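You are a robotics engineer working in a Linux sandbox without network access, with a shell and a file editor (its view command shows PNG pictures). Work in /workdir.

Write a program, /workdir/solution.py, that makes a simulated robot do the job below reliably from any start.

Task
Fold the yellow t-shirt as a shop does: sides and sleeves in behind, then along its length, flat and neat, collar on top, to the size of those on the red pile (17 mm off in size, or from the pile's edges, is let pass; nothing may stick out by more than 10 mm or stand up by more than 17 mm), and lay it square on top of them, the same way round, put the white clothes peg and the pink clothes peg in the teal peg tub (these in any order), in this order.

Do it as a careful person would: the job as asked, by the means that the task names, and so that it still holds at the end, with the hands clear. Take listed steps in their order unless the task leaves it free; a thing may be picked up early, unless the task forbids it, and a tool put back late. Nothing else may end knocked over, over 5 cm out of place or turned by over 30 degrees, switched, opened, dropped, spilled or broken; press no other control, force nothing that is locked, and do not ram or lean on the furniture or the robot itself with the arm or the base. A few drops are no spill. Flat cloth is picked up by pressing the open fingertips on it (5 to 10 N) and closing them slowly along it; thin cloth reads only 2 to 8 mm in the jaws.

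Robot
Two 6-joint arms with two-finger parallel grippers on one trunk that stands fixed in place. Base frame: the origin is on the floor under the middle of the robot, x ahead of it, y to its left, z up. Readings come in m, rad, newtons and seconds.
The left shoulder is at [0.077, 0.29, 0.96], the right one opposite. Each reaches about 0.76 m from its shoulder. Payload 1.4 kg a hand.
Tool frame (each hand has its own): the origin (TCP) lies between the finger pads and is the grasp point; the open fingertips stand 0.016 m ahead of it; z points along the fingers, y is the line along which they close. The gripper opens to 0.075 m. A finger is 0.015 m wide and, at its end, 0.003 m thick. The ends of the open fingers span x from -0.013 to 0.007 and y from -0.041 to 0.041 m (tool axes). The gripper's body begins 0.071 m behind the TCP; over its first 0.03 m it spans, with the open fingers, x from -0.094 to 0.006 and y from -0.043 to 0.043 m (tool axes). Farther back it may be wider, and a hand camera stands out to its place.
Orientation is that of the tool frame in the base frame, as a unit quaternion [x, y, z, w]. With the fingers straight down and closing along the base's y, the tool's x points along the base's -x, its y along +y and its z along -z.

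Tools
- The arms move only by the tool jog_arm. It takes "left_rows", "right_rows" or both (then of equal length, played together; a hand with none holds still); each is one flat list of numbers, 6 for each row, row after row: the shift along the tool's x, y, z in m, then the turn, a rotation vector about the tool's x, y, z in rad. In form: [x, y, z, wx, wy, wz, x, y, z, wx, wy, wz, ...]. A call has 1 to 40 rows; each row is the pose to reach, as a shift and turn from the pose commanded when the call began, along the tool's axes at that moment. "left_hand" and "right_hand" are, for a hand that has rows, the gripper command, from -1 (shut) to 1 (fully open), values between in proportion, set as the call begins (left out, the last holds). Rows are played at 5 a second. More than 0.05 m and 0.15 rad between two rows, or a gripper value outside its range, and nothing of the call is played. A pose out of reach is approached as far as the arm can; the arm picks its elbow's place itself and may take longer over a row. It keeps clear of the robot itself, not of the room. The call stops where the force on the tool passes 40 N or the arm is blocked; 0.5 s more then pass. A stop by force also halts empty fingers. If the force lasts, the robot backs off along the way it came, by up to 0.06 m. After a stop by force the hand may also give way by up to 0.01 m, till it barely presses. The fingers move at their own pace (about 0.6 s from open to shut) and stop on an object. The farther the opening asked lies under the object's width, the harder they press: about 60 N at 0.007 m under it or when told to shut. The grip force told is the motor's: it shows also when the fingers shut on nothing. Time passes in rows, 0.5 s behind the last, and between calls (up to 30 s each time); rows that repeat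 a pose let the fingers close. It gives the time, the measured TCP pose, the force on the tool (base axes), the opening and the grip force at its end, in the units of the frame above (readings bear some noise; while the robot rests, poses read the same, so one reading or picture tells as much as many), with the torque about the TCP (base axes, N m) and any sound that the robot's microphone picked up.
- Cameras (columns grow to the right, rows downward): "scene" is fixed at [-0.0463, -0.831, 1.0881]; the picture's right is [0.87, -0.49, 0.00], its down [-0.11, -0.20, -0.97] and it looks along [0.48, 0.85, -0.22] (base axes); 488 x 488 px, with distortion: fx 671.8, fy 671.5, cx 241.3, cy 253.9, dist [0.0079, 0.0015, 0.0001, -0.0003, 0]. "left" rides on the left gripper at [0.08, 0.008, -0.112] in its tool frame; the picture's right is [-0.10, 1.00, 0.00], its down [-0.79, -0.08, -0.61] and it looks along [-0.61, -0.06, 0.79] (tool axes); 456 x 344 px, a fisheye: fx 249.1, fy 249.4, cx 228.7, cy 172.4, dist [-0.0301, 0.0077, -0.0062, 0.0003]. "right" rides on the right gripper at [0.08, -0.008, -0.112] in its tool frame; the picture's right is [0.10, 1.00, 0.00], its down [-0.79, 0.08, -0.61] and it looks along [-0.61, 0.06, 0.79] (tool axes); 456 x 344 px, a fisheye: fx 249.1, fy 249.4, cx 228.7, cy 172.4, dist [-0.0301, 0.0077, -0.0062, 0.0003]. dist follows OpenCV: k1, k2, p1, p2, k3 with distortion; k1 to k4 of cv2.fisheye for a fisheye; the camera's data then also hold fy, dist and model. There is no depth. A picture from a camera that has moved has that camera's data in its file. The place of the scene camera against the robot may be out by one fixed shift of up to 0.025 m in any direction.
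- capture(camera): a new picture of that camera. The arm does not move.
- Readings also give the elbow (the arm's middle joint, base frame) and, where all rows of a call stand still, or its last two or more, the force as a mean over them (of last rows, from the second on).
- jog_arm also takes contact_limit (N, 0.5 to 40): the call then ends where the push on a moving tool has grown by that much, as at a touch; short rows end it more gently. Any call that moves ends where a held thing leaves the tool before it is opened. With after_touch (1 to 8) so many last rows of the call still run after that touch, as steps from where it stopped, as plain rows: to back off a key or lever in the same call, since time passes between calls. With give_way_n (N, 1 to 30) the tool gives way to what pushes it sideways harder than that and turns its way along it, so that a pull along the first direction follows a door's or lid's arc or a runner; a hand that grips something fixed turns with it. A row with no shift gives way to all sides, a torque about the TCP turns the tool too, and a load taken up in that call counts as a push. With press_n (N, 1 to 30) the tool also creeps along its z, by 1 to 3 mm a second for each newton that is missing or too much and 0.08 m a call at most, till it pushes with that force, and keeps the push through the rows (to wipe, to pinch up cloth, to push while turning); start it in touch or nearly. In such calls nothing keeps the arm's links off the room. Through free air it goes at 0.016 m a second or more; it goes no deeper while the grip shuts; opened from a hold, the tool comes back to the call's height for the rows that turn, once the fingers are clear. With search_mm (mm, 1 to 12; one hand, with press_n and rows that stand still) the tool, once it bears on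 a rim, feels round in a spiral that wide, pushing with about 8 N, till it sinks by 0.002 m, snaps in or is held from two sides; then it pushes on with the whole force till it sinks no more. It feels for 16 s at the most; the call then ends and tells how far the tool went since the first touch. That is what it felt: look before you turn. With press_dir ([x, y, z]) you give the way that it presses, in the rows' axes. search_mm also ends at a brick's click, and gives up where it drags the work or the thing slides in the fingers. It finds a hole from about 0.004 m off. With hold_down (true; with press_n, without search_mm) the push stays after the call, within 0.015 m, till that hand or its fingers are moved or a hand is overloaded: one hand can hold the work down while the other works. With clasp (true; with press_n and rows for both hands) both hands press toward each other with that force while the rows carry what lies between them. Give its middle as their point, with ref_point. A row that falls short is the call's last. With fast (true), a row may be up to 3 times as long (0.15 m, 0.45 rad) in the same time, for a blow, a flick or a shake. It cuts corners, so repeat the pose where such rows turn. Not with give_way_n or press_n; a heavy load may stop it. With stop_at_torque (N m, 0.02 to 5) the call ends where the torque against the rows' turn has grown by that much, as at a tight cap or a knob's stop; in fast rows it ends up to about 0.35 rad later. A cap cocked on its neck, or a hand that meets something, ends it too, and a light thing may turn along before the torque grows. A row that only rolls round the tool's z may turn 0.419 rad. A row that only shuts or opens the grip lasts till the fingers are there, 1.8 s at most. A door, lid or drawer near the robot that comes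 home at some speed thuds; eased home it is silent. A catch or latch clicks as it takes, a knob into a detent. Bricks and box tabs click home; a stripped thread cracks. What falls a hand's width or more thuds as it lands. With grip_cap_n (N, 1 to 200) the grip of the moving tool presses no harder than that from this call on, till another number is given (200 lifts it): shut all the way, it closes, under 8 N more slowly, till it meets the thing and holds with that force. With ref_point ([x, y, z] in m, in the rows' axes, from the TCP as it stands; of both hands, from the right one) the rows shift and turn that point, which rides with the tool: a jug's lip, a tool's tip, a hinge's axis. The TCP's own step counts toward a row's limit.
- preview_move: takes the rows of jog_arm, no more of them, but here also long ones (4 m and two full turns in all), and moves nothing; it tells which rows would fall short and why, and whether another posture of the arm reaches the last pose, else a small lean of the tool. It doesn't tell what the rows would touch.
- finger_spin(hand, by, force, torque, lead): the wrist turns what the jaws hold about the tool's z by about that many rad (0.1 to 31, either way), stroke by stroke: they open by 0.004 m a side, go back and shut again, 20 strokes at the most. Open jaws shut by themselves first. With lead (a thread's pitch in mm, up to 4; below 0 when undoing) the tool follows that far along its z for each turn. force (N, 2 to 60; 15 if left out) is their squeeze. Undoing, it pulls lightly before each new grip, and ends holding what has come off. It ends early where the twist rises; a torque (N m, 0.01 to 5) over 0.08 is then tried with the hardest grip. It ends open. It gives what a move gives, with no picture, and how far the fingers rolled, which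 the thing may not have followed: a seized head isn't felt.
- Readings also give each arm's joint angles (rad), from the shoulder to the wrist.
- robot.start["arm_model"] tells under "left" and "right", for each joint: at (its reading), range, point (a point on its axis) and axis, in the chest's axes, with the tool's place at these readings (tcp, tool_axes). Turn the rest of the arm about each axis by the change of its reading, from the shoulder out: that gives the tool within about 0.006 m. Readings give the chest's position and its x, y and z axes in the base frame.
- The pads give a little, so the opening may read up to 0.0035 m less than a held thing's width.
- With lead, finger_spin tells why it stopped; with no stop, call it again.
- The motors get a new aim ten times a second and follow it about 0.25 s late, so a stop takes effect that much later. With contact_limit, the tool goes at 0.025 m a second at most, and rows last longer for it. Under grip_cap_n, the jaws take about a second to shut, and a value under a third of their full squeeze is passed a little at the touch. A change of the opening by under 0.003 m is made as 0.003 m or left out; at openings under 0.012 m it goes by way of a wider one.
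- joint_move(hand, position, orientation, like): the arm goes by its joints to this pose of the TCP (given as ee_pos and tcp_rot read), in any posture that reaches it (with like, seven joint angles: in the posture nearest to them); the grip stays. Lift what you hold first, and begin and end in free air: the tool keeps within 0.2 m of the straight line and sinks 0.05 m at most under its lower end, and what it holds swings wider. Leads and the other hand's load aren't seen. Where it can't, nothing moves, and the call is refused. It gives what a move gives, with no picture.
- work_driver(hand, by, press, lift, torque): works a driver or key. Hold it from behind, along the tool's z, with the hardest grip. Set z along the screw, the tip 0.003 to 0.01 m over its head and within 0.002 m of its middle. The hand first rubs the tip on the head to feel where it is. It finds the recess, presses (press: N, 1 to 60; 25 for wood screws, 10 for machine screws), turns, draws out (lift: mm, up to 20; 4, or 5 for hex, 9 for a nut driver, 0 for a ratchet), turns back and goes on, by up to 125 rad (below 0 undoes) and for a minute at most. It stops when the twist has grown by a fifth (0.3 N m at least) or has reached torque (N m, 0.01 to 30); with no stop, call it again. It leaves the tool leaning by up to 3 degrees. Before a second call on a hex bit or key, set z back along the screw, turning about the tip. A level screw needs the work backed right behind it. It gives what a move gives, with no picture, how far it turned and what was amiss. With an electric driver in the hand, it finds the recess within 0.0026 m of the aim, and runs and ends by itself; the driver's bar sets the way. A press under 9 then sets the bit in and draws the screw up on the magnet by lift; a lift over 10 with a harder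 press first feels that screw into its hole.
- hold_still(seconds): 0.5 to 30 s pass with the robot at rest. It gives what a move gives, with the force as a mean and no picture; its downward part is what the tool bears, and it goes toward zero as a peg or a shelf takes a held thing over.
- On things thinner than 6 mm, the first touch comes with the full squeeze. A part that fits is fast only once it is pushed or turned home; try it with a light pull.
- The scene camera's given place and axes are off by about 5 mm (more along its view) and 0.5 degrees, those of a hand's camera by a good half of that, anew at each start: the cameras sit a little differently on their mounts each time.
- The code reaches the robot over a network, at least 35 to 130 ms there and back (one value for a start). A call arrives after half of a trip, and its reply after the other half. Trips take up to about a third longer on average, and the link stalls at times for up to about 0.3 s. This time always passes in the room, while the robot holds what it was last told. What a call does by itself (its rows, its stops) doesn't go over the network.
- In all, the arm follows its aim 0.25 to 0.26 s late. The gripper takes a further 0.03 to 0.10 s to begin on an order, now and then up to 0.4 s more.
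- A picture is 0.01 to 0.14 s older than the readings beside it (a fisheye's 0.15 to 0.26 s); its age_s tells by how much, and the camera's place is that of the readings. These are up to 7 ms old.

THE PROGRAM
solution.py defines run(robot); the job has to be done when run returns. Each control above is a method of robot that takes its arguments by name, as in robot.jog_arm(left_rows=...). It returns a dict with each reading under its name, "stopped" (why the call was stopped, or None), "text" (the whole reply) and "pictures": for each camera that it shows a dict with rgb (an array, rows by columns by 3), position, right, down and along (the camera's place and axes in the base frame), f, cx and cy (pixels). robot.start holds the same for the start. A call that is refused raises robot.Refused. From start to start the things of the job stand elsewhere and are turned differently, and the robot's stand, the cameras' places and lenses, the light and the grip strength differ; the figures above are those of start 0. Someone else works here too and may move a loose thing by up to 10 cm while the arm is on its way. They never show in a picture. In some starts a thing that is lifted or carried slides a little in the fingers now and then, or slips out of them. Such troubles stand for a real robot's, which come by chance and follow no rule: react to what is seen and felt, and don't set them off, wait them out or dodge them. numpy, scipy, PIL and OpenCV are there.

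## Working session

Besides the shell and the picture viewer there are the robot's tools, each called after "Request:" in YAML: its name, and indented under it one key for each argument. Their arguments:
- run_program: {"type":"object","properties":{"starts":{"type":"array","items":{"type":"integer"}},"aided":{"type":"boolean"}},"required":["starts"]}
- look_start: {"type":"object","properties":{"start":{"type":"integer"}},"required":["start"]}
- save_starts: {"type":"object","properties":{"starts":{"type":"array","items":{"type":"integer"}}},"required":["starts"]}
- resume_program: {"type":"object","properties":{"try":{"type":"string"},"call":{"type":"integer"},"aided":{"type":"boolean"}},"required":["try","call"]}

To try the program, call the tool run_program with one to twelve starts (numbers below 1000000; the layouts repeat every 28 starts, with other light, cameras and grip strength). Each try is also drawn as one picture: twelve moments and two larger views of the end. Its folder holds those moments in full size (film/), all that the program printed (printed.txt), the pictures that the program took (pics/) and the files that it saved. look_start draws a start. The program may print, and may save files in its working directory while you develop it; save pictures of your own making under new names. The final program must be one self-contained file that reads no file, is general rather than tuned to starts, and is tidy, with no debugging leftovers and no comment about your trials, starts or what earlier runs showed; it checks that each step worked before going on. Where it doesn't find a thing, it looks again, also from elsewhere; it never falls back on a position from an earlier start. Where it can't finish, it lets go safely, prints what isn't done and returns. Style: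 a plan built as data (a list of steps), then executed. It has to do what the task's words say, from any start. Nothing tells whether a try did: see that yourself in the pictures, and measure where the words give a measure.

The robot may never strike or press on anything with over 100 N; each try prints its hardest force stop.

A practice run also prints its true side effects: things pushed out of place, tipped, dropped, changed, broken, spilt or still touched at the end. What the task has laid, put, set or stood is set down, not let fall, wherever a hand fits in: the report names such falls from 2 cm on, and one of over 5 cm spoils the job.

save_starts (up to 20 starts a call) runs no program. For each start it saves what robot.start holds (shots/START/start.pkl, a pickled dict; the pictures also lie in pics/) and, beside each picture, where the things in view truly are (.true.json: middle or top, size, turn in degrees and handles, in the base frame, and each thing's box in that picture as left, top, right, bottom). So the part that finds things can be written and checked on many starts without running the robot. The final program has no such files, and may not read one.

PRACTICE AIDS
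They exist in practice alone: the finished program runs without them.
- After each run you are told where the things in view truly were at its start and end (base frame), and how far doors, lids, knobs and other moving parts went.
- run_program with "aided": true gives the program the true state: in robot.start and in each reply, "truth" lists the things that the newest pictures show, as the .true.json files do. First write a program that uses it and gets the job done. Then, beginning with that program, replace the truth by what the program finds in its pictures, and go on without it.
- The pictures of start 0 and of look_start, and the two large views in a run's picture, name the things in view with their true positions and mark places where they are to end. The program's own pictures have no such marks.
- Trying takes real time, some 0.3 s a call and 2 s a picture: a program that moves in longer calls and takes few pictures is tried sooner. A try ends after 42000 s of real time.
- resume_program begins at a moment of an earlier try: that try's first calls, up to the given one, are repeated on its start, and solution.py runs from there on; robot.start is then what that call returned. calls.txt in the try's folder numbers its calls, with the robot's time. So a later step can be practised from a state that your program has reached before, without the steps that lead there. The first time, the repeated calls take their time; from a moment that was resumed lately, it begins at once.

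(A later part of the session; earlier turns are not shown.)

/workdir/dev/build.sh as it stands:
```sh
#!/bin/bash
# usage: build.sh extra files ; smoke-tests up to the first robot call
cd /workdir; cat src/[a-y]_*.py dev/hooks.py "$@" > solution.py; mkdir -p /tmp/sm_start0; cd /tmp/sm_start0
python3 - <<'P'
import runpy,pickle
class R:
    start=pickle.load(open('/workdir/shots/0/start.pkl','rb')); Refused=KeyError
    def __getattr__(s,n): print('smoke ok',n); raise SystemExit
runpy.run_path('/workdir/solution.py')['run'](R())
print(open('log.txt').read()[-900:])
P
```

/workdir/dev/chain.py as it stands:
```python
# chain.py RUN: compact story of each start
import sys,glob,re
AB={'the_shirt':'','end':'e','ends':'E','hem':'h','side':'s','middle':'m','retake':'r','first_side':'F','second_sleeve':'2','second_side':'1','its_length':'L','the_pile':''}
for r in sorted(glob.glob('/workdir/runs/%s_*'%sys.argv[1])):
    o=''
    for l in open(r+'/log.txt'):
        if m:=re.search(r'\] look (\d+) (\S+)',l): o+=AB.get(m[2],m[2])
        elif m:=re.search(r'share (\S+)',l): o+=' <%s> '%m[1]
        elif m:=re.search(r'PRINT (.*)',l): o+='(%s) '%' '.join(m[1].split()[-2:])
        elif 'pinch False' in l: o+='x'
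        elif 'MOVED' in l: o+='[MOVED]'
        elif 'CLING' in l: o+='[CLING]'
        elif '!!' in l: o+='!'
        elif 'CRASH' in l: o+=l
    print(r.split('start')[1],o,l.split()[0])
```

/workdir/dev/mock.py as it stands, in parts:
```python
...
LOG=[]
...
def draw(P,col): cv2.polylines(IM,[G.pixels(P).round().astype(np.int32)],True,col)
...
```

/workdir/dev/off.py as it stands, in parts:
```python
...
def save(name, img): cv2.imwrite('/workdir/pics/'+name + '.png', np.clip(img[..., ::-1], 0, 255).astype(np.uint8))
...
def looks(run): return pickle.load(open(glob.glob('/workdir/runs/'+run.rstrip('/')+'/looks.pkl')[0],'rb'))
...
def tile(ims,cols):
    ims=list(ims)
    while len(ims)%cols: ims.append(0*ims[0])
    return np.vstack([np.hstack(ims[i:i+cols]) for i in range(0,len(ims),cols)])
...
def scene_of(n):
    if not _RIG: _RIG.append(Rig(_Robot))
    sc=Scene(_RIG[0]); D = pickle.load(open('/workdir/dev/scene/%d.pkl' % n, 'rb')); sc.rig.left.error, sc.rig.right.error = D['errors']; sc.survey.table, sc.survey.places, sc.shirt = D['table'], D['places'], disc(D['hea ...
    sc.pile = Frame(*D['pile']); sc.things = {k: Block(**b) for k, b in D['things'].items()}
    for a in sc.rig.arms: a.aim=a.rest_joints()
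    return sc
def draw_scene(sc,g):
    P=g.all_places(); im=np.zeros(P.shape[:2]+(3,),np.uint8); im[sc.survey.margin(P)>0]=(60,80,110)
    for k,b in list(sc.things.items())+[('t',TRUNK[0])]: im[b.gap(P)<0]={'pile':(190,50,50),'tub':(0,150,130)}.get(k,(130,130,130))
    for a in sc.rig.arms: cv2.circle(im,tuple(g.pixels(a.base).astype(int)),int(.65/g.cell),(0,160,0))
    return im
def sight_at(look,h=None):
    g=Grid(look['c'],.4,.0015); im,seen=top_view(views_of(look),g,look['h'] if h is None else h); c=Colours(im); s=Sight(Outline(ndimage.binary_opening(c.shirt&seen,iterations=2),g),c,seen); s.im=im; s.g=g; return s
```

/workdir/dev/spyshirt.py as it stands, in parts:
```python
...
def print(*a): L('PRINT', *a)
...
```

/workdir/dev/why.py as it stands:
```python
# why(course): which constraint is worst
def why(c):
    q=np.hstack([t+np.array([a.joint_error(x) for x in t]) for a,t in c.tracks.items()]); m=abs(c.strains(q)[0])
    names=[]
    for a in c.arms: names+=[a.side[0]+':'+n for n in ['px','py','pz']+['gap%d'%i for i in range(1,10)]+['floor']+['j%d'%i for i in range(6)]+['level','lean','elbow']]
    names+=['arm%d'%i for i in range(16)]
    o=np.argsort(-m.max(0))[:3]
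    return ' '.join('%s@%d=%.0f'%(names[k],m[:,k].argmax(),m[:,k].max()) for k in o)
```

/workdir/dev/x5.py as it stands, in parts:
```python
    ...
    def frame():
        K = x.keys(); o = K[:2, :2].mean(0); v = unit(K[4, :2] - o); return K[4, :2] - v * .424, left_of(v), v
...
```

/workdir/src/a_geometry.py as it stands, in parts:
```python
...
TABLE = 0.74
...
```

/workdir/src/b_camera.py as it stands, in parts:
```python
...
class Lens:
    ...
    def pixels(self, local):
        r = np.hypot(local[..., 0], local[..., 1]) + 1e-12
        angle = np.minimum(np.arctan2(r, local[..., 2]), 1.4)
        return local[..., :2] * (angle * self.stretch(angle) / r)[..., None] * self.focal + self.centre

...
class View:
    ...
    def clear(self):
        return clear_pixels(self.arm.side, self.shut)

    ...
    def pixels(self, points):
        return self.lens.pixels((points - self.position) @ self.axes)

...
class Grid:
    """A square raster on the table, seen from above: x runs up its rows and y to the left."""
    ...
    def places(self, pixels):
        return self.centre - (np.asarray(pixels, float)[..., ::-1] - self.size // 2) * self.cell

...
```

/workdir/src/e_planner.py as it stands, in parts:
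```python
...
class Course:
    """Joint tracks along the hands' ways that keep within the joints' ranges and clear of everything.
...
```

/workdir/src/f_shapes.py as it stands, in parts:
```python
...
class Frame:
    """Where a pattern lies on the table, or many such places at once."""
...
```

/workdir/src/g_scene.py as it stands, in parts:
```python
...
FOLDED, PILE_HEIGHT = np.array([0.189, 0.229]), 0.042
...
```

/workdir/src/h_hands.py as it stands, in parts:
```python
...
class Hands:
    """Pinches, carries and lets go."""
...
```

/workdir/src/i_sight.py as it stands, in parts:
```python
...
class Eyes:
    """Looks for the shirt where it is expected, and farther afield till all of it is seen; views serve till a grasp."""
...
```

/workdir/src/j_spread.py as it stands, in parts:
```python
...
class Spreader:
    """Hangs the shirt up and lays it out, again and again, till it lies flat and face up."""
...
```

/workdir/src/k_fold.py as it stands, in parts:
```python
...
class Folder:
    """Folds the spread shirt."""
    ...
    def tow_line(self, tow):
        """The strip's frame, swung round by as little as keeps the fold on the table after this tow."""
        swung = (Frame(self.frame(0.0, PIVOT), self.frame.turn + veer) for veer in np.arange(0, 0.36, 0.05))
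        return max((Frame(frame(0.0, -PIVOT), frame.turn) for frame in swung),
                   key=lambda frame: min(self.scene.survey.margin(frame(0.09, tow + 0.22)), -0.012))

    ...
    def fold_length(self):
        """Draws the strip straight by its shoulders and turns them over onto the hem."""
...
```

View /workdir/pics/tmp.png

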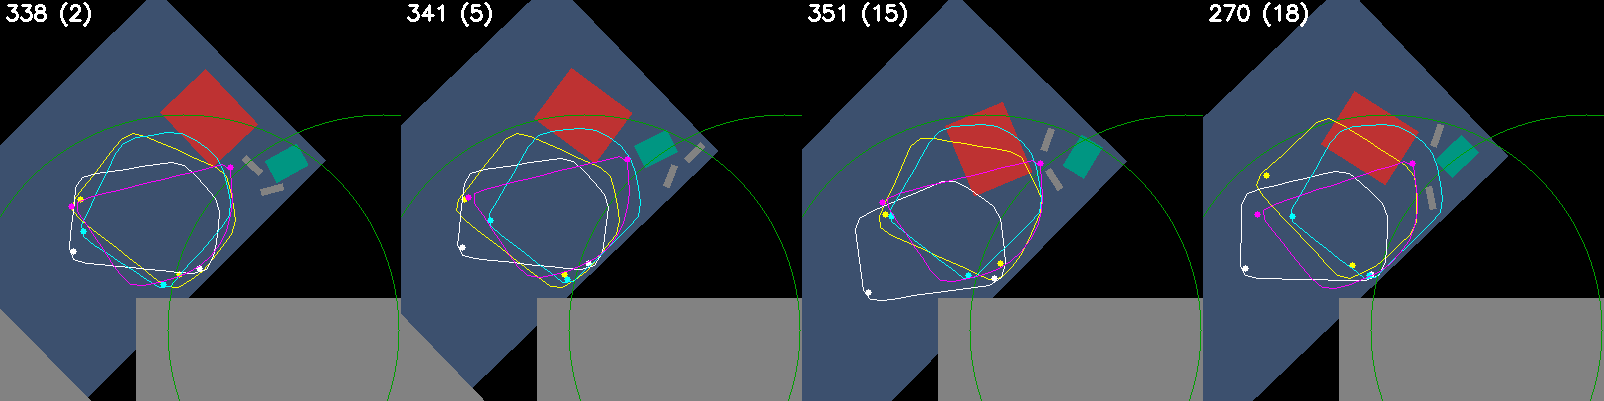

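```bash
cd /workdir; bash dev/build.sh dev/spyon.py dev/spyshirt.py | tail -1; (timeout 250 python3 dev/dry.py 143 8 2>&1 | tail -4 | cut -c1-200) ; (timeout 250 python3 dev/dry.py 229 8 2>&1 | tail -4 | cut -c1-200); timeout 300 python3 dev/lenplan.py 068 2>&1 | tail -20 | cut -c1-160
```

```text
smoke ok joint_move
[21|0|c2] STEP put the white peg in the tub
[21|0|c2] STEP put the pink peg in the tub
[21|0|c2] PRINT Done.

324 (0.34 0.50 -179) tow 0.16 1 408 l ast 0.36 end 0.00 lean 0.66 elb 1.05 roll [-1.1  0.6  1.2] | r ast 0.84 end 0.72 lean 1.15 elb 0.52 roll [ 2.   0.3 -1.1] 
327 (0.44 0.41 178) tow 0.12 1 344 l ast 0.44 end 0.04 lean 0.65 elb 0.92 roll [-1.5  0.5  1. ] | r ast 0.28 end 0.28 lean 1.13 elb 0.64 roll [1.6 0.3 1. ] gap 
328 (0.42 0.48 175) tow 0.18 2 329 l ast 0.19 end 0.04 lean 0.65 elb 0.98 roll [-1.1  0.5  1. ] | r ast 0.26 end 0.11 lean 1.07 elb 0.57 roll [1.8 0.4 0.6] gap 
330 (0.46 0.47 173) tow 0.19 1 414 l ast 0.39 end 0.02 lean 0.59 elb 0.87 roll [-1.2  0.6  1.1] | r ast 0.49 end 0.23 lean 1.18 elb 0.61 roll [1.8 0.3 1.1] gap 
337 (0.42 0.52 175) tow 0.22 2 435 l ast 0.58 end 0.03 lean 0.53 elb 1.06 roll [-1.   0.6  1.1] | r ast 0.31 end 0.22 lean 1.10 elb 0.63 roll [1.9 0.5 0.6] gap 
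338 (0.34 0.66 179) tow 0.34 1 318 l ast 0.17 end 0.03 lean 0.69 elb 1.05 roll [-0.7  0.4  1. ] | r ast 0.21 end 0.20 lean 1.03 elb 0.56 roll [2.  0.1 0.3] gap 
341 (0.35 0.68 177) tow 0.37 2 415 l ast 0.25 end 0.03 lean 0.75 elb 0.98 roll [-0.5  0.3  0.9] | r ast 0.16 end 0.14 lean 1.12 elb 0.47 roll [ 2.  -0.1  0.7] g
349 (0.36 0.50 178) tow 0.22 4 359 l ast 0.20 end 0.01 lean 0.72 elb 1.13 roll [-1.   0.6  1.2] | r ast 0.55 end 0.53 lean 0.91 elb 0.71 roll [2.  0.4 0.1] gap 
```

```bash
cd /workdir; cat > /tmp/sw.py <<'E'
exec(open('/workdir/dev/mock.py').read().split("def to_packet")[0])
IMS=[]
for n,k,f in ((338,21,Frame((.34,.66),3.12)),(341,14,Frame((.354,.683),3.093)),(349,6,Frame((.36,.5),3.1)),(324,12,Frame((.34,.5),3.14))):
    sc=scene_of(n); rig=sc.rig; hands=Hands(rig,sc); eyes=Eyes(rig,sc); sp=Spreader(rig,sc,hands,eyes,None); fo=Folder(rig,sc,hands,eyes,sp); sc.things['pile'].top=TABLE+PILE_HEIGHT
    A=sight_at(looks('068_start%d'%n)[k]); eyes.look=lambda *a:A; fo.frame=f; fo.measure=lambda *a:0
    G=Grid((.45,.25),.6,.003); IM=draw_scene(sc,G); T=[]; _t=fo.tow_line; fo.tow_line=lambda t:(T.append((t,_t(t))),T[-1][1])[1]
    fo.fold_length(); draw(A.outline.points,(255,255,0)); t,g=T[-1]; draw(g(RECT+(0,t+.11)),(255,255,255)); print(n,t,g.turn-fo.frame.turn,LOG); LOG.clear()
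    for w in Course.last.ways: cv2.polylines(IM,[G.pixels(w.places[13:,:2]).round().astype(np.int32)],False,(255,0,255))
    IMS.append(IM)
save('tmp',tile(IMS,4))
E
python3 /tmp/sw.py; timeout 280 python3 dev/dry.py 229 8 > /tmp/o.txt 2>&1; tail -4 /tmp/o.txt | cut -c1-200
```

```text
338 0.31000000000000005 0.20000000000000018 ['lr2']
341 0.35000000000000003 0.3500000000000001 ['lr!(r:gap5@54=7 r:py@54=4 r:level@11=4)', 'lr4']
349 0.21000000000000002 0.0 ['lr!(r:gap5@44=9 r:py@44=5 r:pz@44=5)', 'lr!(r:gap5@45=4 r:py@45=1 r:pz@45=1)', 'lr!(arm5@6=0 r:gap9@46=0 l:level@11=0)', 'lr2']
324 0.19 0.0 ['lr!(r:gap5@43=7 r:py@43=3 r:pz@43=2)', 'lr!(r:gap5@44=3 r:pz@44=1 r:py@44=1)', 'lr2']
```

View /workdir/pics/tmp.png

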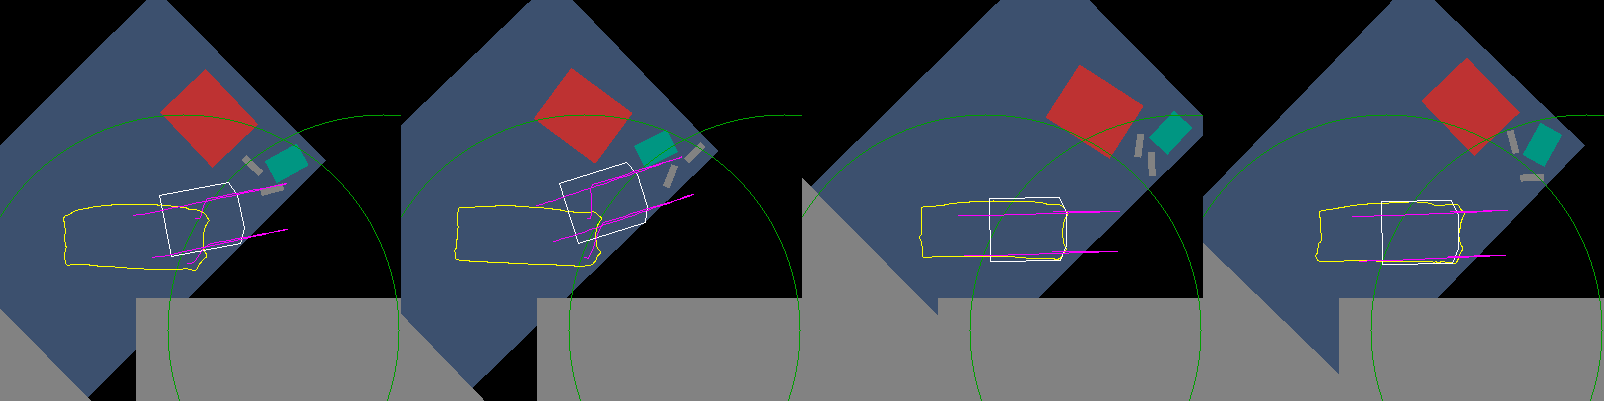

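```bash
cd /workdir; sed -i 's/frame(0.09, tow + 0.22)), -0.012)/frame(0.09, tow + 0.12)), -0.012)/' src/k_*.py; sed -i 's/t+.11)/t+.005)/' /tmp/sw.py; python3 /tmp/sw.py | cut -c1-60; bash dev/build.sh dev/spyon.py dev/spyshirt.py | tail -1; time (timeout 400 python3 dev/dry.py 229 8 > /tmp/o.txt 2>&1); tail -4 /tmp/o.txt | cut -c1-200; cat dev/dry.py | cut -c1-200 | tail -22
```

```text
338 0.33 0.0 ['lr!(r:gap5@50=3 r:py@50=2 r:pz@50=2)', 'lr3']
341 0.35000000000000003 0.1499999999999999 ['lr!(r:gap5@52=1
349 0.21000000000000002 0.0 ['lr!(r:gap5@44=9 r:py@44=5 r:pz
324 0.19 0.0 ['lr!(r:gap5@43=7 r:py@43=3 r:pz@43=2)', 'lr!(r
smoke ok joint_move
[26|0|c2] STEP put the white peg in the tub
[26|0|c2] STEP put the pink peg in the tub
[26|0|c2] PRINT Done.

    v.rgb=g.sample(im,v.ground(np.stack(np.meshgrid(np.arange(456),np.arange(344)),-1),W.get('h',.005))); v.rgb[300:,170:290]=60; return v
Rig.snap=snap
watch(Lay,'ways',lambda s,r,g,f,*a: W.update(lay=s,f=f))
def laid(hands,r,course,*a):
    f,lay,w=W['f'],W['lay'],course.ways; n=NOTE[0]; RECT=np.array([(-.094,-.115),(.094,-.115),(.094,.115),(-.094,.115)]); mid=np.mean([x.places[-1,:2] for x in w],0)
    if n in('any','end'): W.update(P=f(lay.rim.widened(.01)))
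    elif n=='ends':
        g=Frame((0,0),f.turn+np.pi-.9); g=Frame(f(0,.5)-g(.159,0),g.turn); W.update(P=g(FULL[1:-4]))
    elif n=='side': W.update(P=f(FULL.clip(-1,[.15,1])),up=f(0,.283))
    elif n=='first_side': W.update(P=f(FULL.clip(-1,[.097,1])),up=None)
    elif n=='second_side': pass
    elif n=='second_sleeve': W.update(P=f(FULL.clip([-.09,-1],[.097,1])))
    else:
        g=Frame(mid+.075*f.up,f.turn+np.pi) if n=='its_length' else W['sc'].pile if n=='the_pile' else Frame(Frame(mid,w[0].closing[-1]-np.pi)(-.082,.015),w[0].closing[-1]-np.pi)
        W.update(P=g(RECT),up=g(0,-.04),h=.015+.042*(n=='the_pile'))
watch(Hands,'set_down',laid)
PK=np.array([(-.094,-.113),(.094,-.113),(.094,.089),*np.subtract(HALF_COLLAR+mirrored(HALF_COLLAR),(0,.324)),(-.094,.089)])
def hauled(h,r,short=None,*a):
    if short is None: return
    t=h.turn_at(short); f=Frame(Frame(r[h.arm].places[-1,:2],t)(-HOLD),t); W.update(P=f(PK),up=f(0,-.04),h=.055)
watch(Haul,'ways',hauled)
run(R); builtins.print(''.join(l[:170] for l in open('log.txt').readlines()[-int((sys.argv+[4])[2]):]))
real	0m25.937s
user	0m26.818s
sys	0m0.170s
```

View /workdir/pics/tmp.png

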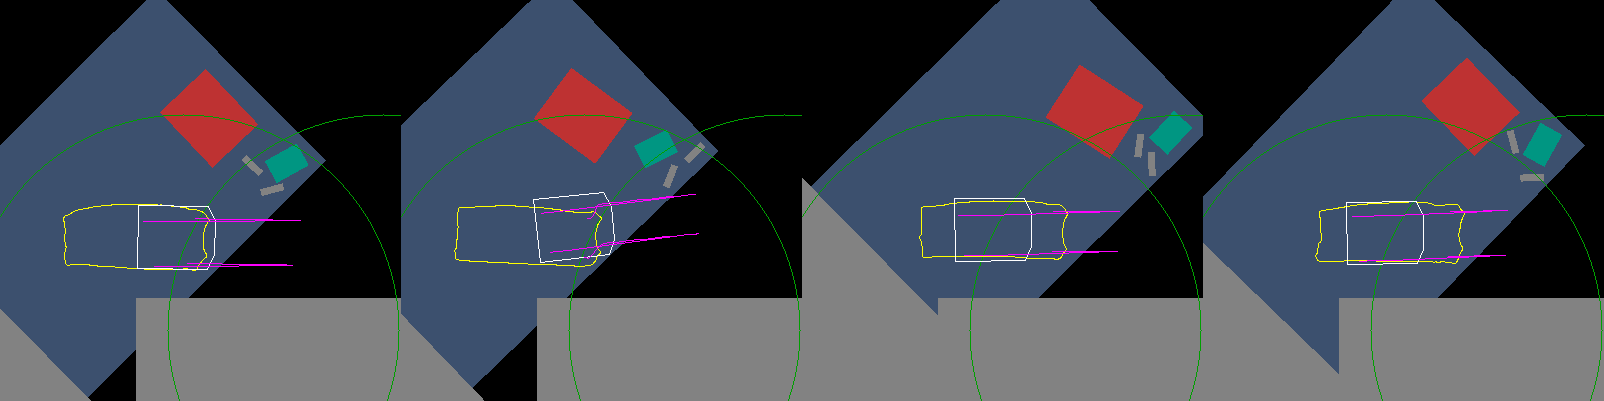

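```bash
cd /workdir; sed -i 's/frame(0.09, tow + 0.12)), -0.012)/frame(0.09, tow + 0.15)), -0.012)/' src/k_*.py; python3 /tmp/sw.py | cut -c1-50; echo "WALL = 8400" > dev/long2.py; bash dev/build.sh dev/spyon.py dev/spyshirt.py | tail -1; timeout 400 python3 dev/dry.py 143 8 2>&1 | tail -3; cp -r src old/src069; bash dev/build.sh dev/spyon.py dev/spyshirt.py dev/long2.py | tail -1
```

```text
338 0.33 0.04999999999999982 ['lr!(r:gap5@50=3 r:p
341 0.37000000000000005 0.25 ['lr!(r:gap5@53=8 r:p
349 0.21000000000000002 0.0 ['lr!(r:gap5@44=9 r:py
324 0.19 0.0 ['lr!(r:gap5@43=7 r:py@43=3 r:pz@43=2
smoke ok joint_move
[19|0|c2] STEP put the pink peg in the tub
[19|0|c2] PRINT Done.

smoke ok joint_move
```

Request:
run_program:
  starts: [357,359,361,362,363,366,367,369,372,373,374,397]
  aided: true

```text
start 357: the program ran to its end; ended at 537 s after 363 calls; force stops 0; side effects: none; picture: runs/069_start357/film.png
truly, at the start (base frame, m): yellow t-shirt middle [0.456, 0.114, 0.766], its own corners (two of the hem, then the upper outer ends) [[0.471, 0.102, 0.741], [0.458, 0.168, 0.741], [0.45, 0.209, 0.745], [0.494, 0.023, 0.741]], the middle of its top edge [0.495, 0.223, 0.741], 24% lying open; white clothes peg middle [0.365, -0.126, 0.748], turned -116.0 degrees; teal peg tub top [0.35, -0.314, 0.744], turned -94.0 degrees; pink clothes peg middle [0.339, -0.209, 0.748], turned 16.0 degrees; teal peg tub middle [0.35, -0.314, 0.76], turned -94.0 degrees; folded red t-shirt middle [0.566, -0.133, 0.771], turned -61.0 degrees; folded red t-shirt middle [0.563, -0.135, 0.75], turned -63.0 degrees
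truly, at the end (base frame, m): yellow t-shirt middle [0.547, -0.136, 0.796], its own corners (two of the hem, then the upper outer ends) [[0.598, -0.088, 0.791], [0.614, -0.133, 0.796], [0.532, -0.12, 0.791], [0.629, -0.131, 0.801]], the middle of its top edge [0.654, -0.087, 0.783], 28% lying open; white clothes peg middle [0.367, -0.314, 0.753], turned -99.0 degrees; teal peg tub top [0.344, -0.313, 0.744], turned -93.0 degrees; pink clothes peg middle [0.331, -0.317, 0.752], turned -96.0 degrees; teal peg tub middle [0.344, -0.313, 0.76], turned -93.0 degrees
truly, parts that move: top dark chest of drawers dark drawer slides from 0 (shut) to 313 (open) mm: 0 at the start, 0 to 0 on the way, 0 at the end

start 359: the program ran to its end; ended at 1038 s after 638 calls; force stops 0; side effects: none; picture: runs/069_start359/film.png
truly, at the start (base frame, m): yellow t-shirt middle [0.576, 0.036, 0.766], its own corners (two of the hem, then the upper outer ends) [[0.595, 0.036, 0.741], [0.544, 0.079, 0.741], [0.511, 0.105, 0.745], [0.663, -0.011, 0.741]], the middle of its top edge [0.537, 0.144, 0.741], 24% lying open; white clothes peg middle [0.392, -0.195, 0.748], turned -123.0 degrees; teal peg tub top [0.46, -0.412, 0.744], turned -92.0 degrees; pink clothes peg middle [0.342, -0.341, 0.748], turned -23.0 degrees; teal peg tub middle [0.46, -0.412, 0.76], turned -92.0 degrees; folded red t-shirt middle [0.618, -0.212, 0.771], turned -81.0 degrees; folded red t-shirt middle [0.618, -0.204, 0.75], turned -84.0 degrees
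truly, at the end (base frame, m): yellow t-shirt middle [0.603, -0.212, 0.794], its own corners (two of the hem, then the upper outer ends) [[0.667, -0.18, 0.789], [0.664, -0.201, 0.79], [0.596, -0.207, 0.791], [0.679, -0.239, 0.798]], the middle of its top edge [0.723, -0.196, 0.783], 29% lying open; white clothes peg middle [0.435, -0.412, 0.752], turned 90.0 degrees; teal peg tub top [0.46, -0.412, 0.744], turned -92.0 degrees; pink clothes peg middle [0.463, -0.413, 0.752], turned -97.0 degrees; teal peg tub middle [0.46, -0.412, 0.76], turned -92.0 degrees
truly, parts that move: top dark chest of drawers dark drawer slides from 0 (shut) to 313 (open) mm: 0 at the start, 0 to 0 on the way, 0 at the end

start 361: the program ran to its end; ended at 873 s after 515 calls; force stops 0; side effects: none; picture: runs/069_start361/film.png
truly, at the start (base frame, m): yellow t-shirt middle [0.54, 0.302, 0.766], its own corners (two of the hem, then the upper outer ends) [[0.555, 0.291, 0.741], [0.54, 0.356, 0.741], [0.529, 0.397, 0.745], [0.582, 0.213, 0.741]], the middle of its top edge [0.573, 0.412, 0.741], 24% lying open; white clothes peg middle [0.323, 0.06, 0.748], turned 61.0 degrees; teal peg tub top [0.387, -0.203, 0.744], turned -97.0 degrees; pink clothes peg middle [0.355, -0.1, 0.748], turned 172.0 degrees; teal peg tub middle [0.387, -0.203, 0.76], turned -97.0 degrees; folded red t-shirt middle [0.592, -0.079, 0.771], turned -84.0 degrees; folded red t-shirt middle [0.593, -0.073, 0.75], turned -87.0 degrees
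truly, at the end (base frame, m): yellow t-shirt middle [0.584, -0.079, 0.795], its own corners (two of the hem, then the upper outer ends) [[0.647, -0.046, 0.789], [0.643, -0.075, 0.791], [0.588, -0.059, 0.786], [0.651, -0.115, 0.802]], the middle of its top edge [0.706, -0.069, 0.781], 29% lying open; white clothes peg middle [0.398, -0.2, 0.752], turned 81.0 degrees; teal peg tub top [0.387, -0.202, 0.744], turned -97.0 degrees; pink clothes peg middle [0.372, -0.21, 0.752], turned 76.0 degrees
truly, parts that move: top dark chest of drawers dark drawer slides from 0 (shut) to 313 (open) mm: 0 at the start, 0 to 0 on the way, 0 at the end

start 362: the program ran to its end; ended at 458 s after 321 calls; force stops 0; side effects: none; picture: runs/069_start362/film.png
truly, at the start (base frame, m): yellow t-shirt middle [0.621, 0.062, 0.766], its own corners (two of the hem, then the upper outer ends) [[0.64, 0.064, 0.741], [0.585, 0.101, 0.741], [0.55, 0.125, 0.745], [0.712, 0.024, 0.741]], the middle of its top edge [0.572, 0.166, 0.741], 24% lying open; white clothes peg middle [0.368, -0.093, 0.748], turned 87.0 degrees; teal peg tub top [0.43, -0.31, 0.744], turned -90.0 degrees; pink clothes peg middle [0.438, -0.194, 0.748], turned -164.0 degrees; teal peg tub middle [0.43, -0.31, 0.76], turned -90.0 degrees; folded red t-shirt middle [0.644, -0.289, 0.771], turned -78.0 degrees; folded red t-shirt middle [0.644, -0.28, 0.75], turned -81.0 degrees
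truly, at the end (base frame, m): yellow t-shirt middle [0.619, -0.291, 0.794], its own corners (two of the hem, then the upper outer ends) [[0.675, -0.246, 0.789], [0.687, -0.28, 0.794], [0.616, -0.269, 0.788], [0.696, -0.318, 0.796]], the middle of its top edge [0.743, -0.277, 0.783], 31% lying open; white clothes peg middle [0.441, -0.314, 0.752], turned 92.0 degrees; teal peg tub top [0.429, -0.31, 0.744], turned -90.0 degrees; pink clothes peg middle [0.415, -0.313, 0.752], turned -90.0 degrees; teal peg tub middle [0.429, -0.31, 0.76], turned -90.0 degrees; brass oil cup middle [0.42, 0.625, 0.758], turned 180.0 degrees

start 363: the program ran to its end; ended at 929 s after 564 calls; force stops 0; side effects: none; picture: runs/069_start363/film.png
truly, at the start (base frame, m): yellow t-shirt middle [0.592, 0.094, 0.766], its own corners (two of the hem, then the upper outer ends) [[0.611, 0.096, 0.741], [0.556, 0.134, 0.741], [0.521, 0.157, 0.745], [0.683, 0.055, 0.741]], the middle of its top edge [0.544, 0.199, 0.741], 24% lying open; white clothes peg middle [0.368, -0.167, 0.748], turned 38.0 degrees; teal peg tub top [0.343, -0.402, 0.744], turned -68.0 degrees; pink clothes peg middle [0.337, -0.264, 0.748], turned -7.0 degrees; teal peg tub middle [0.343, -0.402, 0.76], turned -68.0 degrees; folded red t-shirt middle [0.577, -0.31, 0.771], turned -59.0 degrees; folded red t-shirt middle [0.573, -0.312, 0.75], turned -62.0 degrees
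truly, at the end (base frame, m): yellow t-shirt middle [0.556, -0.313, 0.795], its own corners (two of the hem, then the upper outer ends) [[0.599, -0.26, 0.792], [0.605, -0.286, 0.793], [0.545, -0.303, 0.799], [0.632, -0.31, 0.8]], the middle of its top edge [0.675, -0.264, 0.783], 30% lying open; white clothes peg middle [0.314, -0.412, 0.752], turned -68.0 degrees; teal peg tub top [0.336, -0.406, 0.744], turned -67.0 degrees; pink clothes peg middle [0.345, -0.406, 0.752], turned -70.0 degrees; teal peg tub middle [0.336, -0.406, 0.76], turned -67.0 degrees; brass oil cup middle [0.37, 0.575, 0.758], turned 180.0 degrees; brass oil cup middle [0.37, 0.647, 0.758], turned 180.0 degrees

start 366: the program ran to its end; ended at 1416 s after 814 calls; force stops 0; side effects: none; picture: runs/069_start366/film.png
truly, at the start (base frame, m): yellow t-shirt middle [0.373, 0.488, 0.766], its own corners (two of the hem, then the upper outer ends) [[0.387, 0.5, 0.741], [0.321, 0.497, 0.741], [0.279, 0.494, 0.745], [0.469, 0.513, 0.741]], the middle of its top edge [0.271, 0.54, 0.741], 24% lying open; white clothes peg middle [0.396, 0.236, 0.748], turned -72.0 degrees; teal peg tub top [0.566, -0.006, 0.744], turned -62.0 degrees; pink clothes peg middle [0.519, 0.107, 0.748], turned -178.0 degrees
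truly, at the end (base frame, m): yellow t-shirt middle [0.704, 0.212, 0.795], its own corners (two of the hem, then the upper outer ends) [[0.743, 0.276, 0.791], [0.748, 0.239, 0.79], [0.705, 0.216, 0.787], [0.78, 0.24, 0.792]], the middle of its top edge [0.79, 0.296, 0.783], 30% lying open; white clothes peg middle [0.551, -0.022, 0.752], turned -62.0 degrees; teal peg tub top [0.556, -0.017, 0.744], turned -61.0 degrees; pink clothes peg middle [0.579, -0.015, 0.752], turned -59.0 degrees

start 367: the program ran to its end; ended at 1736 s after 970 calls; force stops 0; side effects: none; picture: runs/069_start367/film.png
truly, at the start (base frame, m): yellow t-shirt middle [0.596, 0.038, 0.766], its own corners (two of the hem, then the upper outer ends) [[0.612, 0.028, 0.741], [0.588, 0.091, 0.741], [0.572, 0.13, 0.745], [0.649, -0.045, 0.741]], the middle of its top edge [0.614, 0.151, 0.741], 24% lying open; white clothes peg middle [0.333, -0.132, 0.748], turned 33.0 degrees; teal peg tub top [0.374, -0.352, 0.744], turned -104.0 degrees; pink clothes peg middle [0.379, -0.244, 0.748], turned 145.0 degrees; teal peg tub middle [0.374, -0.352, 0.76], turned -104.0 degrees; folded red t-shirt middle [0.599, -0.29, 0.771], turned -81.0 degrees; folded red t-shirt middle [0.598, -0.281, 0.75], turned -84.0 degrees
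truly, at the end (base frame, m): yellow t-shirt middle [0.583, 0.122, 0.745], its own corners (two of the hem, then the upper outer ends) [[0.605, 0.1, 0.755], [0.64, 0.385, 0.756], [0.347, 0.218, 0.744], [0.703, -0.111, 0.747]], the middle of its top edge [0.468, -0.014, 0.742], 80% lying open; white clothes peg middle [0.451, -0.44, 0.748], turned 21.0 degrees; folded red t-shirt middle [0.599, -0.29, 0.771], turned -81.0 degrees; folded red t-shirt middle [0.598, -0.281, 0.75], turned -84.0 degrees; teal peg tub middle [0.374, -0.352, 0.76], turned -104.0 degrees; brass oil cup middle [0.37, 0.647, 0.758], turned 180.0 degrees
truly, parts that move: top dark chest of drawers dark drawer slides from 0 (shut) to 313 (open) mm: 0 at the start, 0 to 0 on the way, 0 at the end

start 369: the program ran to its end; ended at 1814 s after 1007 calls; force stops 1, the hardest at 40 N; side effects: none; picture: runs/069_start369/film.png
truly, at the start (base frame, m): yellow t-shirt middle [0.381, 0.432, 0.766], its own corners (two of the hem, then the upper outer ends) [[0.4, 0.437, 0.741], [0.339, 0.465, 0.741], [0.3, 0.481, 0.745], [0.478, 0.411, 0.741]], the middle of its top edge [0.315, 0.526, 0.741], 24% lying open; white clothes peg middle [0.443, 0.189, 0.748], turned 49.0 degrees; teal peg tub top [0.614, 0.092, 0.744], turned -63.0 degrees; pink clothes peg middle [0.523, 0.15, 0.748], turned 42.0 degrees
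truly, at the end (base frame, m): yellow t-shirt middle [0.436, 0.399, 0.744], its own corners (two of the hem, then the upper outer ends) [[0.681, 0.469, 0.752], [0.48, 0.66, 0.743], [0.349, 0.345, 0.742], [0.523, 0.173, 0.755]], the middle of its top edge [0.288, 0.27, 0.742], 86% lying open; white clothes peg middle [0.544, 0.044, 0.748], turned -31.0 degrees; teal peg tub top [0.614, 0.092, 0.744], turned -63.0 degrees; pink clothes peg middle [0.609, -0.02, 0.748], turned -35.0 degrees; folded red t-shirt middle [0.712, 0.317, 0.771], turned -36.0 degrees; folded red t-shirt middle [0.705, 0.323, 0.75], turned -38.0 degrees

start 372: the program ran to its end; ended at 541 s after 366 calls; force stops 0; side effects: none; picture: runs/069_start372/film.png
truly, at the start (base frame, m): yellow t-shirt middle [0.507, 0.295, 0.766], its own corners (two of the hem, then the upper outer ends) [[0.521, 0.283, 0.741], [0.511, 0.349, 0.741], [0.504, 0.39, 0.745], [0.541, 0.203, 0.741]], the middle of its top edge [0.549, 0.402, 0.741], 24% lying open; white clothes peg middle [0.318, 0.006, 0.748], turned -90.0 degrees; teal peg tub top [0.337, -0.217, 0.744], turned -102.0 degrees; pink clothes peg middle [0.44, 0.005, 0.748], turned -2.0 degrees; teal peg tub middle [0.337, -0.217, 0.76], turned -102.0 degrees; folded red t-shirt middle [0.567, -0.151, 0.771], turned -90.0 degrees; folded red t-shirt middle [0.565, -0.149, 0.75], turned -93.0 degrees
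truly, at the end (base frame, m): yellow t-shirt middle [0.559, -0.151, 0.796], its own corners (two of the hem, then the upper outer ends) [[0.618, -0.125, 0.796], [0.618, -0.141, 0.796], [0.542, -0.146, 0.793], [0.624, -0.192, 0.803]], the middle of its top edge [0.682, -0.162, 0.782], 27% lying open; white clothes peg middle [0.349, -0.22, 0.752], turned -99.0 degrees; teal peg tub top [0.337, -0.218, 0.744], turned -102.0 degrees; pink clothes peg middle [0.324, -0.221, 0.752], turned -98.0 degrees
truly, parts that move: top dark chest of drawers dark drawer slides from 0 (shut) to 313 (open) mm: 0 at the start, 0 to 0 on the way, 0 at the end

start 373: the program ran to its end; ended at 1758 s after 1023 calls; force stops 0; side effects: none; picture: runs/069_start373/film.png
truly, at the start (base frame, m): yellow t-shirt middle [0.552, 0.088, 0.766], its own corners (two of the hem, then the upper outer ends) [[0.565, 0.075, 0.741], [0.556, 0.141, 0.741], [0.549, 0.183, 0.745], [0.585, -0.005, 0.741]], the middle of its top edge [0.595, 0.195, 0.741], 24% lying open; white clothes peg middle [0.383, -0.105, 0.748], turned 130.0 degrees; teal peg tub top [0.412, -0.34, 0.744], turned -101.0 degrees; pink clothes peg middle [0.362, -0.227, 0.748], turned 34.0 degrees; teal peg tub middle [0.412, -0.34, 0.76], turned -101.0 degrees; folded red t-shirt middle [0.614, -0.169, 0.771], turned -86.0 degrees; folded red t-shirt middle [0.615, -0.164, 0.75], turned -89.0 degrees
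truly, at the end (base frame, m): yellow t-shirt middle [0.518, 0.201, 0.745], its own corners (two of the hem, then the upper outer ends) [[0.31, 0.348, 0.745], [0.582, 0.454, 0.747], [0.695, 0.183, 0.744], [0.353, 0.062, 0.741]], the middle of its top edge [0.583, 0.016, 0.742], 92% lying open; white clothes peg middle [0.54, -0.367, 0.748], turned 35.0 degrees; teal peg tub top [0.412, -0.34, 0.744], turned -101.0 degrees; pink clothes peg middle [0.362, -0.227, 0.748], turned 34.0 degrees; brass oil cup middle [0.37, 0.625, 0.758], turned 180.0 degrees; brass oil cup middle [0.37, 0.697, 0.758], turned 180.0 degrees; teal peg tub middle [0.412, -0.34, 0.76], turned -101.0 degrees; brass oil cup middle [0.37, 0.769, 0.758], turned 180.0 degrees

start 374: the program ran to its end; ended at 1439 s after 868 calls; force stops 2, the hardest at 64 N; side effects: none; picture: runs/069_start374/film.png
truly, at the start (base frame, m): yellow t-shirt middle [0.532, 0.137, 0.766], its own corners (two of the hem, then the upper outer ends) [[0.55, 0.131, 0.741], [0.514, 0.187, 0.741], [0.491, 0.223, 0.745], [0.6, 0.065, 0.741]], the middle of its top edge [0.528, 0.252, 0.741], 24% lying open; white clothes peg middle [0.404, -0.076, 0.748], turned 179.0 degrees; teal peg tub top [0.277, -0.319, 0.744], turned -89.0 degrees; pink clothes peg middle [0.276, -0.098, 0.748], turned -15.0 degrees; teal peg tub middle [0.277, -0.319, 0.76], turned -89.0 degrees; folded red t-shirt middle [0.52, -0.238, 0.771], turned -77.0 degrees; folded red t-shirt middle [0.519, -0.229, 0.75], turned -80.0 degrees
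truly, at the end (base frame, m): yellow t-shirt middle [0.503, -0.239, 0.795], its own corners (two of the hem, then the upper outer ends) [[0.551, -0.205, 0.789], [0.529, -0.211, 0.793], [0.509, -0.251, 0.796], [0.59, -0.232, 0.792]], the middle of its top edge [0.628, -0.209, 0.783], 32% lying open; white clothes peg middle [0.26, -0.322, 0.752], turned 92.0 degrees; teal peg tub top [0.273, -0.32, 0.744], turned -90.0 degrees; pink clothes peg middle [0.648, -0.346, 0.748], turned -144.0 degrees; teal peg tub middle [0.273, -0.32, 0.76], turned -90.0 degrees
truly, parts that move: top dark chest of drawers dark drawer slides from 0 (shut) to 313 (open) mm: 0 at the start, 0 to 0 on the way, 0 at the end

start 397: the program ran to its end; ended at 1683 s after 902 calls; force stops 0; side effects: none; picture: runs/069_start397/film.png
truly, at the start (base frame, m): yellow t-shirt middle [0.381, 0.432, 0.766], its own corners (two of the hem, then the upper outer ends) [[0.4, 0.437, 0.741], [0.339, 0.465, 0.741], [0.3, 0.481, 0.745], [0.478, 0.411, 0.741]], the middle of its top edge [0.315, 0.526, 0.741], 24% lying open; white clothes peg middle [0.443, 0.189, 0.748], turned 49.0 degrees; teal peg tub top [0.614, 0.092, 0.744], turned -63.0 degrees; pink clothes peg middle [0.523, 0.15, 0.748], turned 42.0 degrees; teal peg tub middle [0.614, 0.092, 0.76], turned -63.0 degrees
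truly, at the end (base frame, m): yellow t-shirt middle [0.33, 0.418, 0.751], its own corners (two of the hem, then the upper outer ends) [[0.154, 0.585, 0.742], [0.398, 0.502, 0.744], [0.416, 0.192, 0.742], [0.303, 0.614, 0.744]], the middle of its top edge [0.286, 0.378, 0.741], 41% lying open; white clothes peg middle [0.537, 0.046, 0.748], turned -5.0 degrees; teal peg tub top [0.614, 0.092, 0.744], turned -63.0 degrees; pink clothes peg middle [0.609, -0.019, 0.748], turned -39.0 degrees; folded red t-shirt middle [0.712, 0.316, 0.771], turned -36.0 degrees; folded red t-shirt middle [0.705, 0.323, 0.75], turned -38.0 degrees
```

```bash
cd /workdir; python3 dev/chain.py 069; for d in runs/069_*; do grep -H -E "RESULT|leant|thud|MOVED|passed 40|force" $d/log.txt | sed 's#runs/069_start##; s#/log.txt:# #' | cut -c1-250; done; tail -32 runs/069_start374/log.txt | cut -c1-200
```

```text
357 eEhssF22L <0.73> ![MOVED](Done.)  [2139|537|c363]
359 eEsF22L <0.88> (stands up) meEsF22L <0.99> (sticks out) meEsF22L <0.68> (Done.)  [5625|1038|c638]
361 eEhssF22L <1.81> (pile's size) meEsF22L <0.59> (Done.)  [4194|873|c515]
362 eEsF22L <0.78> (Done.)  [1842|458|c321]
363 eeEeEhsF(folded neatly) eEseeEeEsF22L <0.82> [MOVED](Done.)  [4249|929|c564]
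366 eExhxheEseeEhssF(folded neatly) eEssF(folded neatly) eEseeEeEhseEsF22L <0.77> [MOVED](Done.)  [7209|1416|c814]
367 eEeEhsF22L <1.03> (pile's edges) meEsF22L <1.31> (pile's size) meEeEeEssF22L <0.91> (stands up) meEsF22L <1.32> (stands up) me(wall)  [8403|1735|c970]
369 (be seen) eEhssF(folded neatly) eeE!!xheeeeeeEeEssF(folded neatly) eE!!xe!!xexheeEsF(folded neatly) eEeEsF(folded neatly) exEEssF22(of reach) seEeE(wall)  [8452|1814|c1007]
372 eEhssF22L <0.68> (Done.)  [2187|541|c366]
373 eEseEeEssF22L <0.93> (pile's size) meEeEsexExEeEssF(folded neatly) eEssF22L <0.93> (pile's edges) mexEEeEseEeEeE(wall)  [8482|1758|c1023]
374 eeEeEssF(folded neatly) eEhsF22L <1.07> (pile's edges) meEsF22L <1.36> (pile's edges) meEsF22L <0.86> [MOVED]xx!xx!xx(the tub) (the tub)  [6975|1439|c868]
397 eEhssF22(of reach) sF22L!!!(the pile) meEeEhxssF(folded neatly) eEssF22(of reach) seEsF22L!!!(the pile) meEeEs(wall)  [8409|1682|c902]
357 [2068|461|c300]   RESULT [177, 229] [186, 233] [-4, -5] -0.007 rclf [-8, -3, 4, 8] b 7 h 37 38 share 0.73
357 [2132|527|c356]    MOVED teal peg tub [0.35, -0.314, 0.76] [0.344, -0.313, 0.76]
359 [1730|400|c268]   RESULT [184, 220] [189, 223] [-9, -4] 0.02 rclf [-6, -8, 6, 1] b 4 h 41 37 share 0.88
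359 [3682|696|c434]   RESULT [188, 227] [199, 232] [2, -10] 0.036 rclf [2, -9, 12, 12] b 11 h 40 33 share 0.99
359 [5576|982|c594]   RESULT [189, 223] [193, 227] [-4, -3] 0.012 rclf [-3, -6, 9, 3] b 4 h 38 34 share 0.68
361 [2220|511|c308]   RESULT [169, 217] [180, 219] [-10, -11] 0.208 rclf [-7, -4, 23, 17] b 6 h 45 44 share 1.81
361 [4143|817|c471]   RESULT [180, 232] [184, 234] [0, 0] 0.025 rclf [-3, 1, 1, 3] b 3 h 36 34 share 0.59
362 [1799|408|c277]   RESULT [185, 231] [194, 241] [-3, -12] 0.079 rclf [4, -5, 12, 13] b 8 h 36 33 share 0.78
363 [4197|879|c520]   RESULT [180, 234] [187, 239] [-3, -7] -0.012 rclf [-6, -4, 2, 14] b 4 h 38 36 share 0.82
363 [4235|914|c551]    MOVED teal peg tub [0.34, -0.403, 0.76] [0.336, -0.405, 0.76]
366 [7161|1358|c768]   RESULT [187, 225] [197, 236] [4, 5] -0.013 rclf [6, 5, 1, 3] b 9 h 39 34 share 0.77
366 [7182|1381|c785]    MOVED teal peg tub [0.567, -0.01, 0.76] [0.556, -0.017, 0.76]
367 [2417|537|c333]   RESULT [192, 227] [199, 232] [-7, -13] 0.063 rclf [5, -11, 16, 13] b 5 h 44 38 share 1.03
367 [4189|845|c499]   RESULT [197, 233] [211, 243] [-6, -1] -0.003 rclf [-1, 5, 22, 9] b 13 h 43 38 share 1.31
367 [6738|1327|c755]   RESULT [179, 229] [187, 233] [0, -4] 0.067 rclf [3, -3, 6, 5] b 5 h 42 36 share 0.91
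367 [8061|1633|c920]   RESULT [183, 223] [195, 229] [-1, -4] 0.037 rclf [0, -3, 9, 3] b 8 h 48 46 share 1.32
369 [1884|479|c311]    !! jog_arm ['stopped in row 5 (left hand): the force on the tool passed its limit at 40 N (the readings are from after the stop); the commanded pose is now the mea'] [1.0, 0.7, -1.1] [-1.09, 0.94, 0.0, 1.75, 1.19, 1.44, -0.26]
372 [2139|491|c322]   RESULT [179, 230] [186, 237] [4, 3] -0.042 rclf [1, 8, -7, 1] b 5 h 38 39 share 0.68
373 [2985|591|c377]   RESULT [185, 237] [193, 245] [-8, -2] 0.052 rclf [0, 4, 11, 7] b 5 h 39 36 share 0.93
373 [6842|1316|c787]   RESULT [192, 235] [197, 241] [-3, -2] 0.071 rclf [3, 5, 16, 8] b 6 h 39 38 share 0.93
374 [3513|722|c435]   RESULT [186, 237] [196, 243] [-9, -14] 0.071 rclf [-4, -8, 16, 18] b 6 h 40 39 share 1.07
374 [5434|1018|c599]   RESULT [179, 235] [192, 244] [-4, -5] 0.156 rclf [6, 7, 22, 11] b 10 h 36 39 share 1.36
374 [6868|1310|c761]   RESULT [190, 240] [202, 244] [1, -1] 0.031 rclf [3, 7, 11, 7] b 9 h 38 38 share 0.86
374 [6893|1328|c777]    MOVED teal peg tub [0.277, -0.319, 0.76] [0.273, -0.32, 0.76]
374 [6932|1381|c821]    !! jog_arm ['stopped in row 4 (right hand): the force on the tool passed its limit at 62 N (the readings are from after the stop); the commanded pose is now the me'] [7.0, -1.3, -0.4] [-0.22, 1.07, 0.0, 1.02, 0.54, 0.96, -0.69
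374 [6957|1415|c849]    !! jog_arm ['stopped in row 4 (right hand): the force on the tool passed its limit at 64 N (the readings are from after the stop); the commanded pose is now the me'] [5.3, -1.7, 0.9] [-0.22, 1.08, 0.0, 1.02, 0.55, 0.96, -0.69]
[6909|1351|c797]   pinch False [0.0] [[-28.0, -31.0, 95.0]]
[6911|1353|c799]   at tub [0.282, -0.306] -1.51
[6915|1357|c803]   at pink peg [0.653, -0.327] 0.66
[6916|1360|c804]   course r 37 137 2.9 
[6920|1366|c809]   open from [0.0]
[6923|1369|c811]   pinch False [0.0] [[-28.0, -32.0, 100.0]]
[6925|1371|c813]   at tub [0.284, -0.311] -1.52
[6928|1375|c817]   at pink peg [0.652, -0.328] 0.66
[6929|1377|c818]   course r 37 131 2.8 
[6932|1381|c821]    !! jog_arm ['stopped in row 4 (right hand): the force on the tool passed its limit at 62 N (the readings are from after the stop); the commanded pose is now the me'] [7.0, -1.3, -0
[6932|1381|c821]   open from [44.6]
[6934|1384|c824]   RECOVER right
[6935|1386|c825]   pinch False [0.0] [[-46.0, -27.0, 166.0]]
[6937|1388|c827]   at tub [0.283, -0.306] -1.51
[6940|1392|c831]   at pink peg [0.652, -0.326] 0.66
[6942|1394|c832]   course r 37 144 3.1 r:gap1@11=3 r:py@11=1 r:level@11=1
[6946|1400|c837]   open from [0.0]
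[6948|1403|c839]   pinch False [0.0] [[-28.0, -31.0, 97.0]]
[6950|1405|c841]   at tub [0.284, -0.31] -1.52
[6953|1409|c845]   at pink peg [0.651, -0.328] 0.66
[6955|1411|c846]   course r 37 135 2.9 
[6957|1415|c849]    !! jog_arm ['stopped in row 4 (right hand): the force on the tool passed its limit at 64 N (the readings are from after the stop); the commanded pose is now the me'] [5.3, -1.7, 0.
[6957|1415|c849]   open from [44.3]
[6960|1419|c852]   RECOVER right
[6961|1420|c853]   pinch False [0.0] [[-46.0, -28.0, 164.0]]
[6962|1422|c855]   at tub [0.282, -0.306] -1.51
[6966|1426|c859]   at pink peg [0.654, -0.326] 0.65
[6967|1428|c860]   course r 37 141 3.0 r:gap1@11=3 r:py@11=1 r:level@11=1
[6971|1434|c865]   open from [0.0]
[6974|1438|c867]   pinch False [0.0] [[-27.0, -28.0, 99.0]]
[6974|1438|c867] PRINT put the pink peg in the tub: the pink peg could not be put into the tub
[6975|1439|c868] PRINT Not done: put the pink peg in the tub
```

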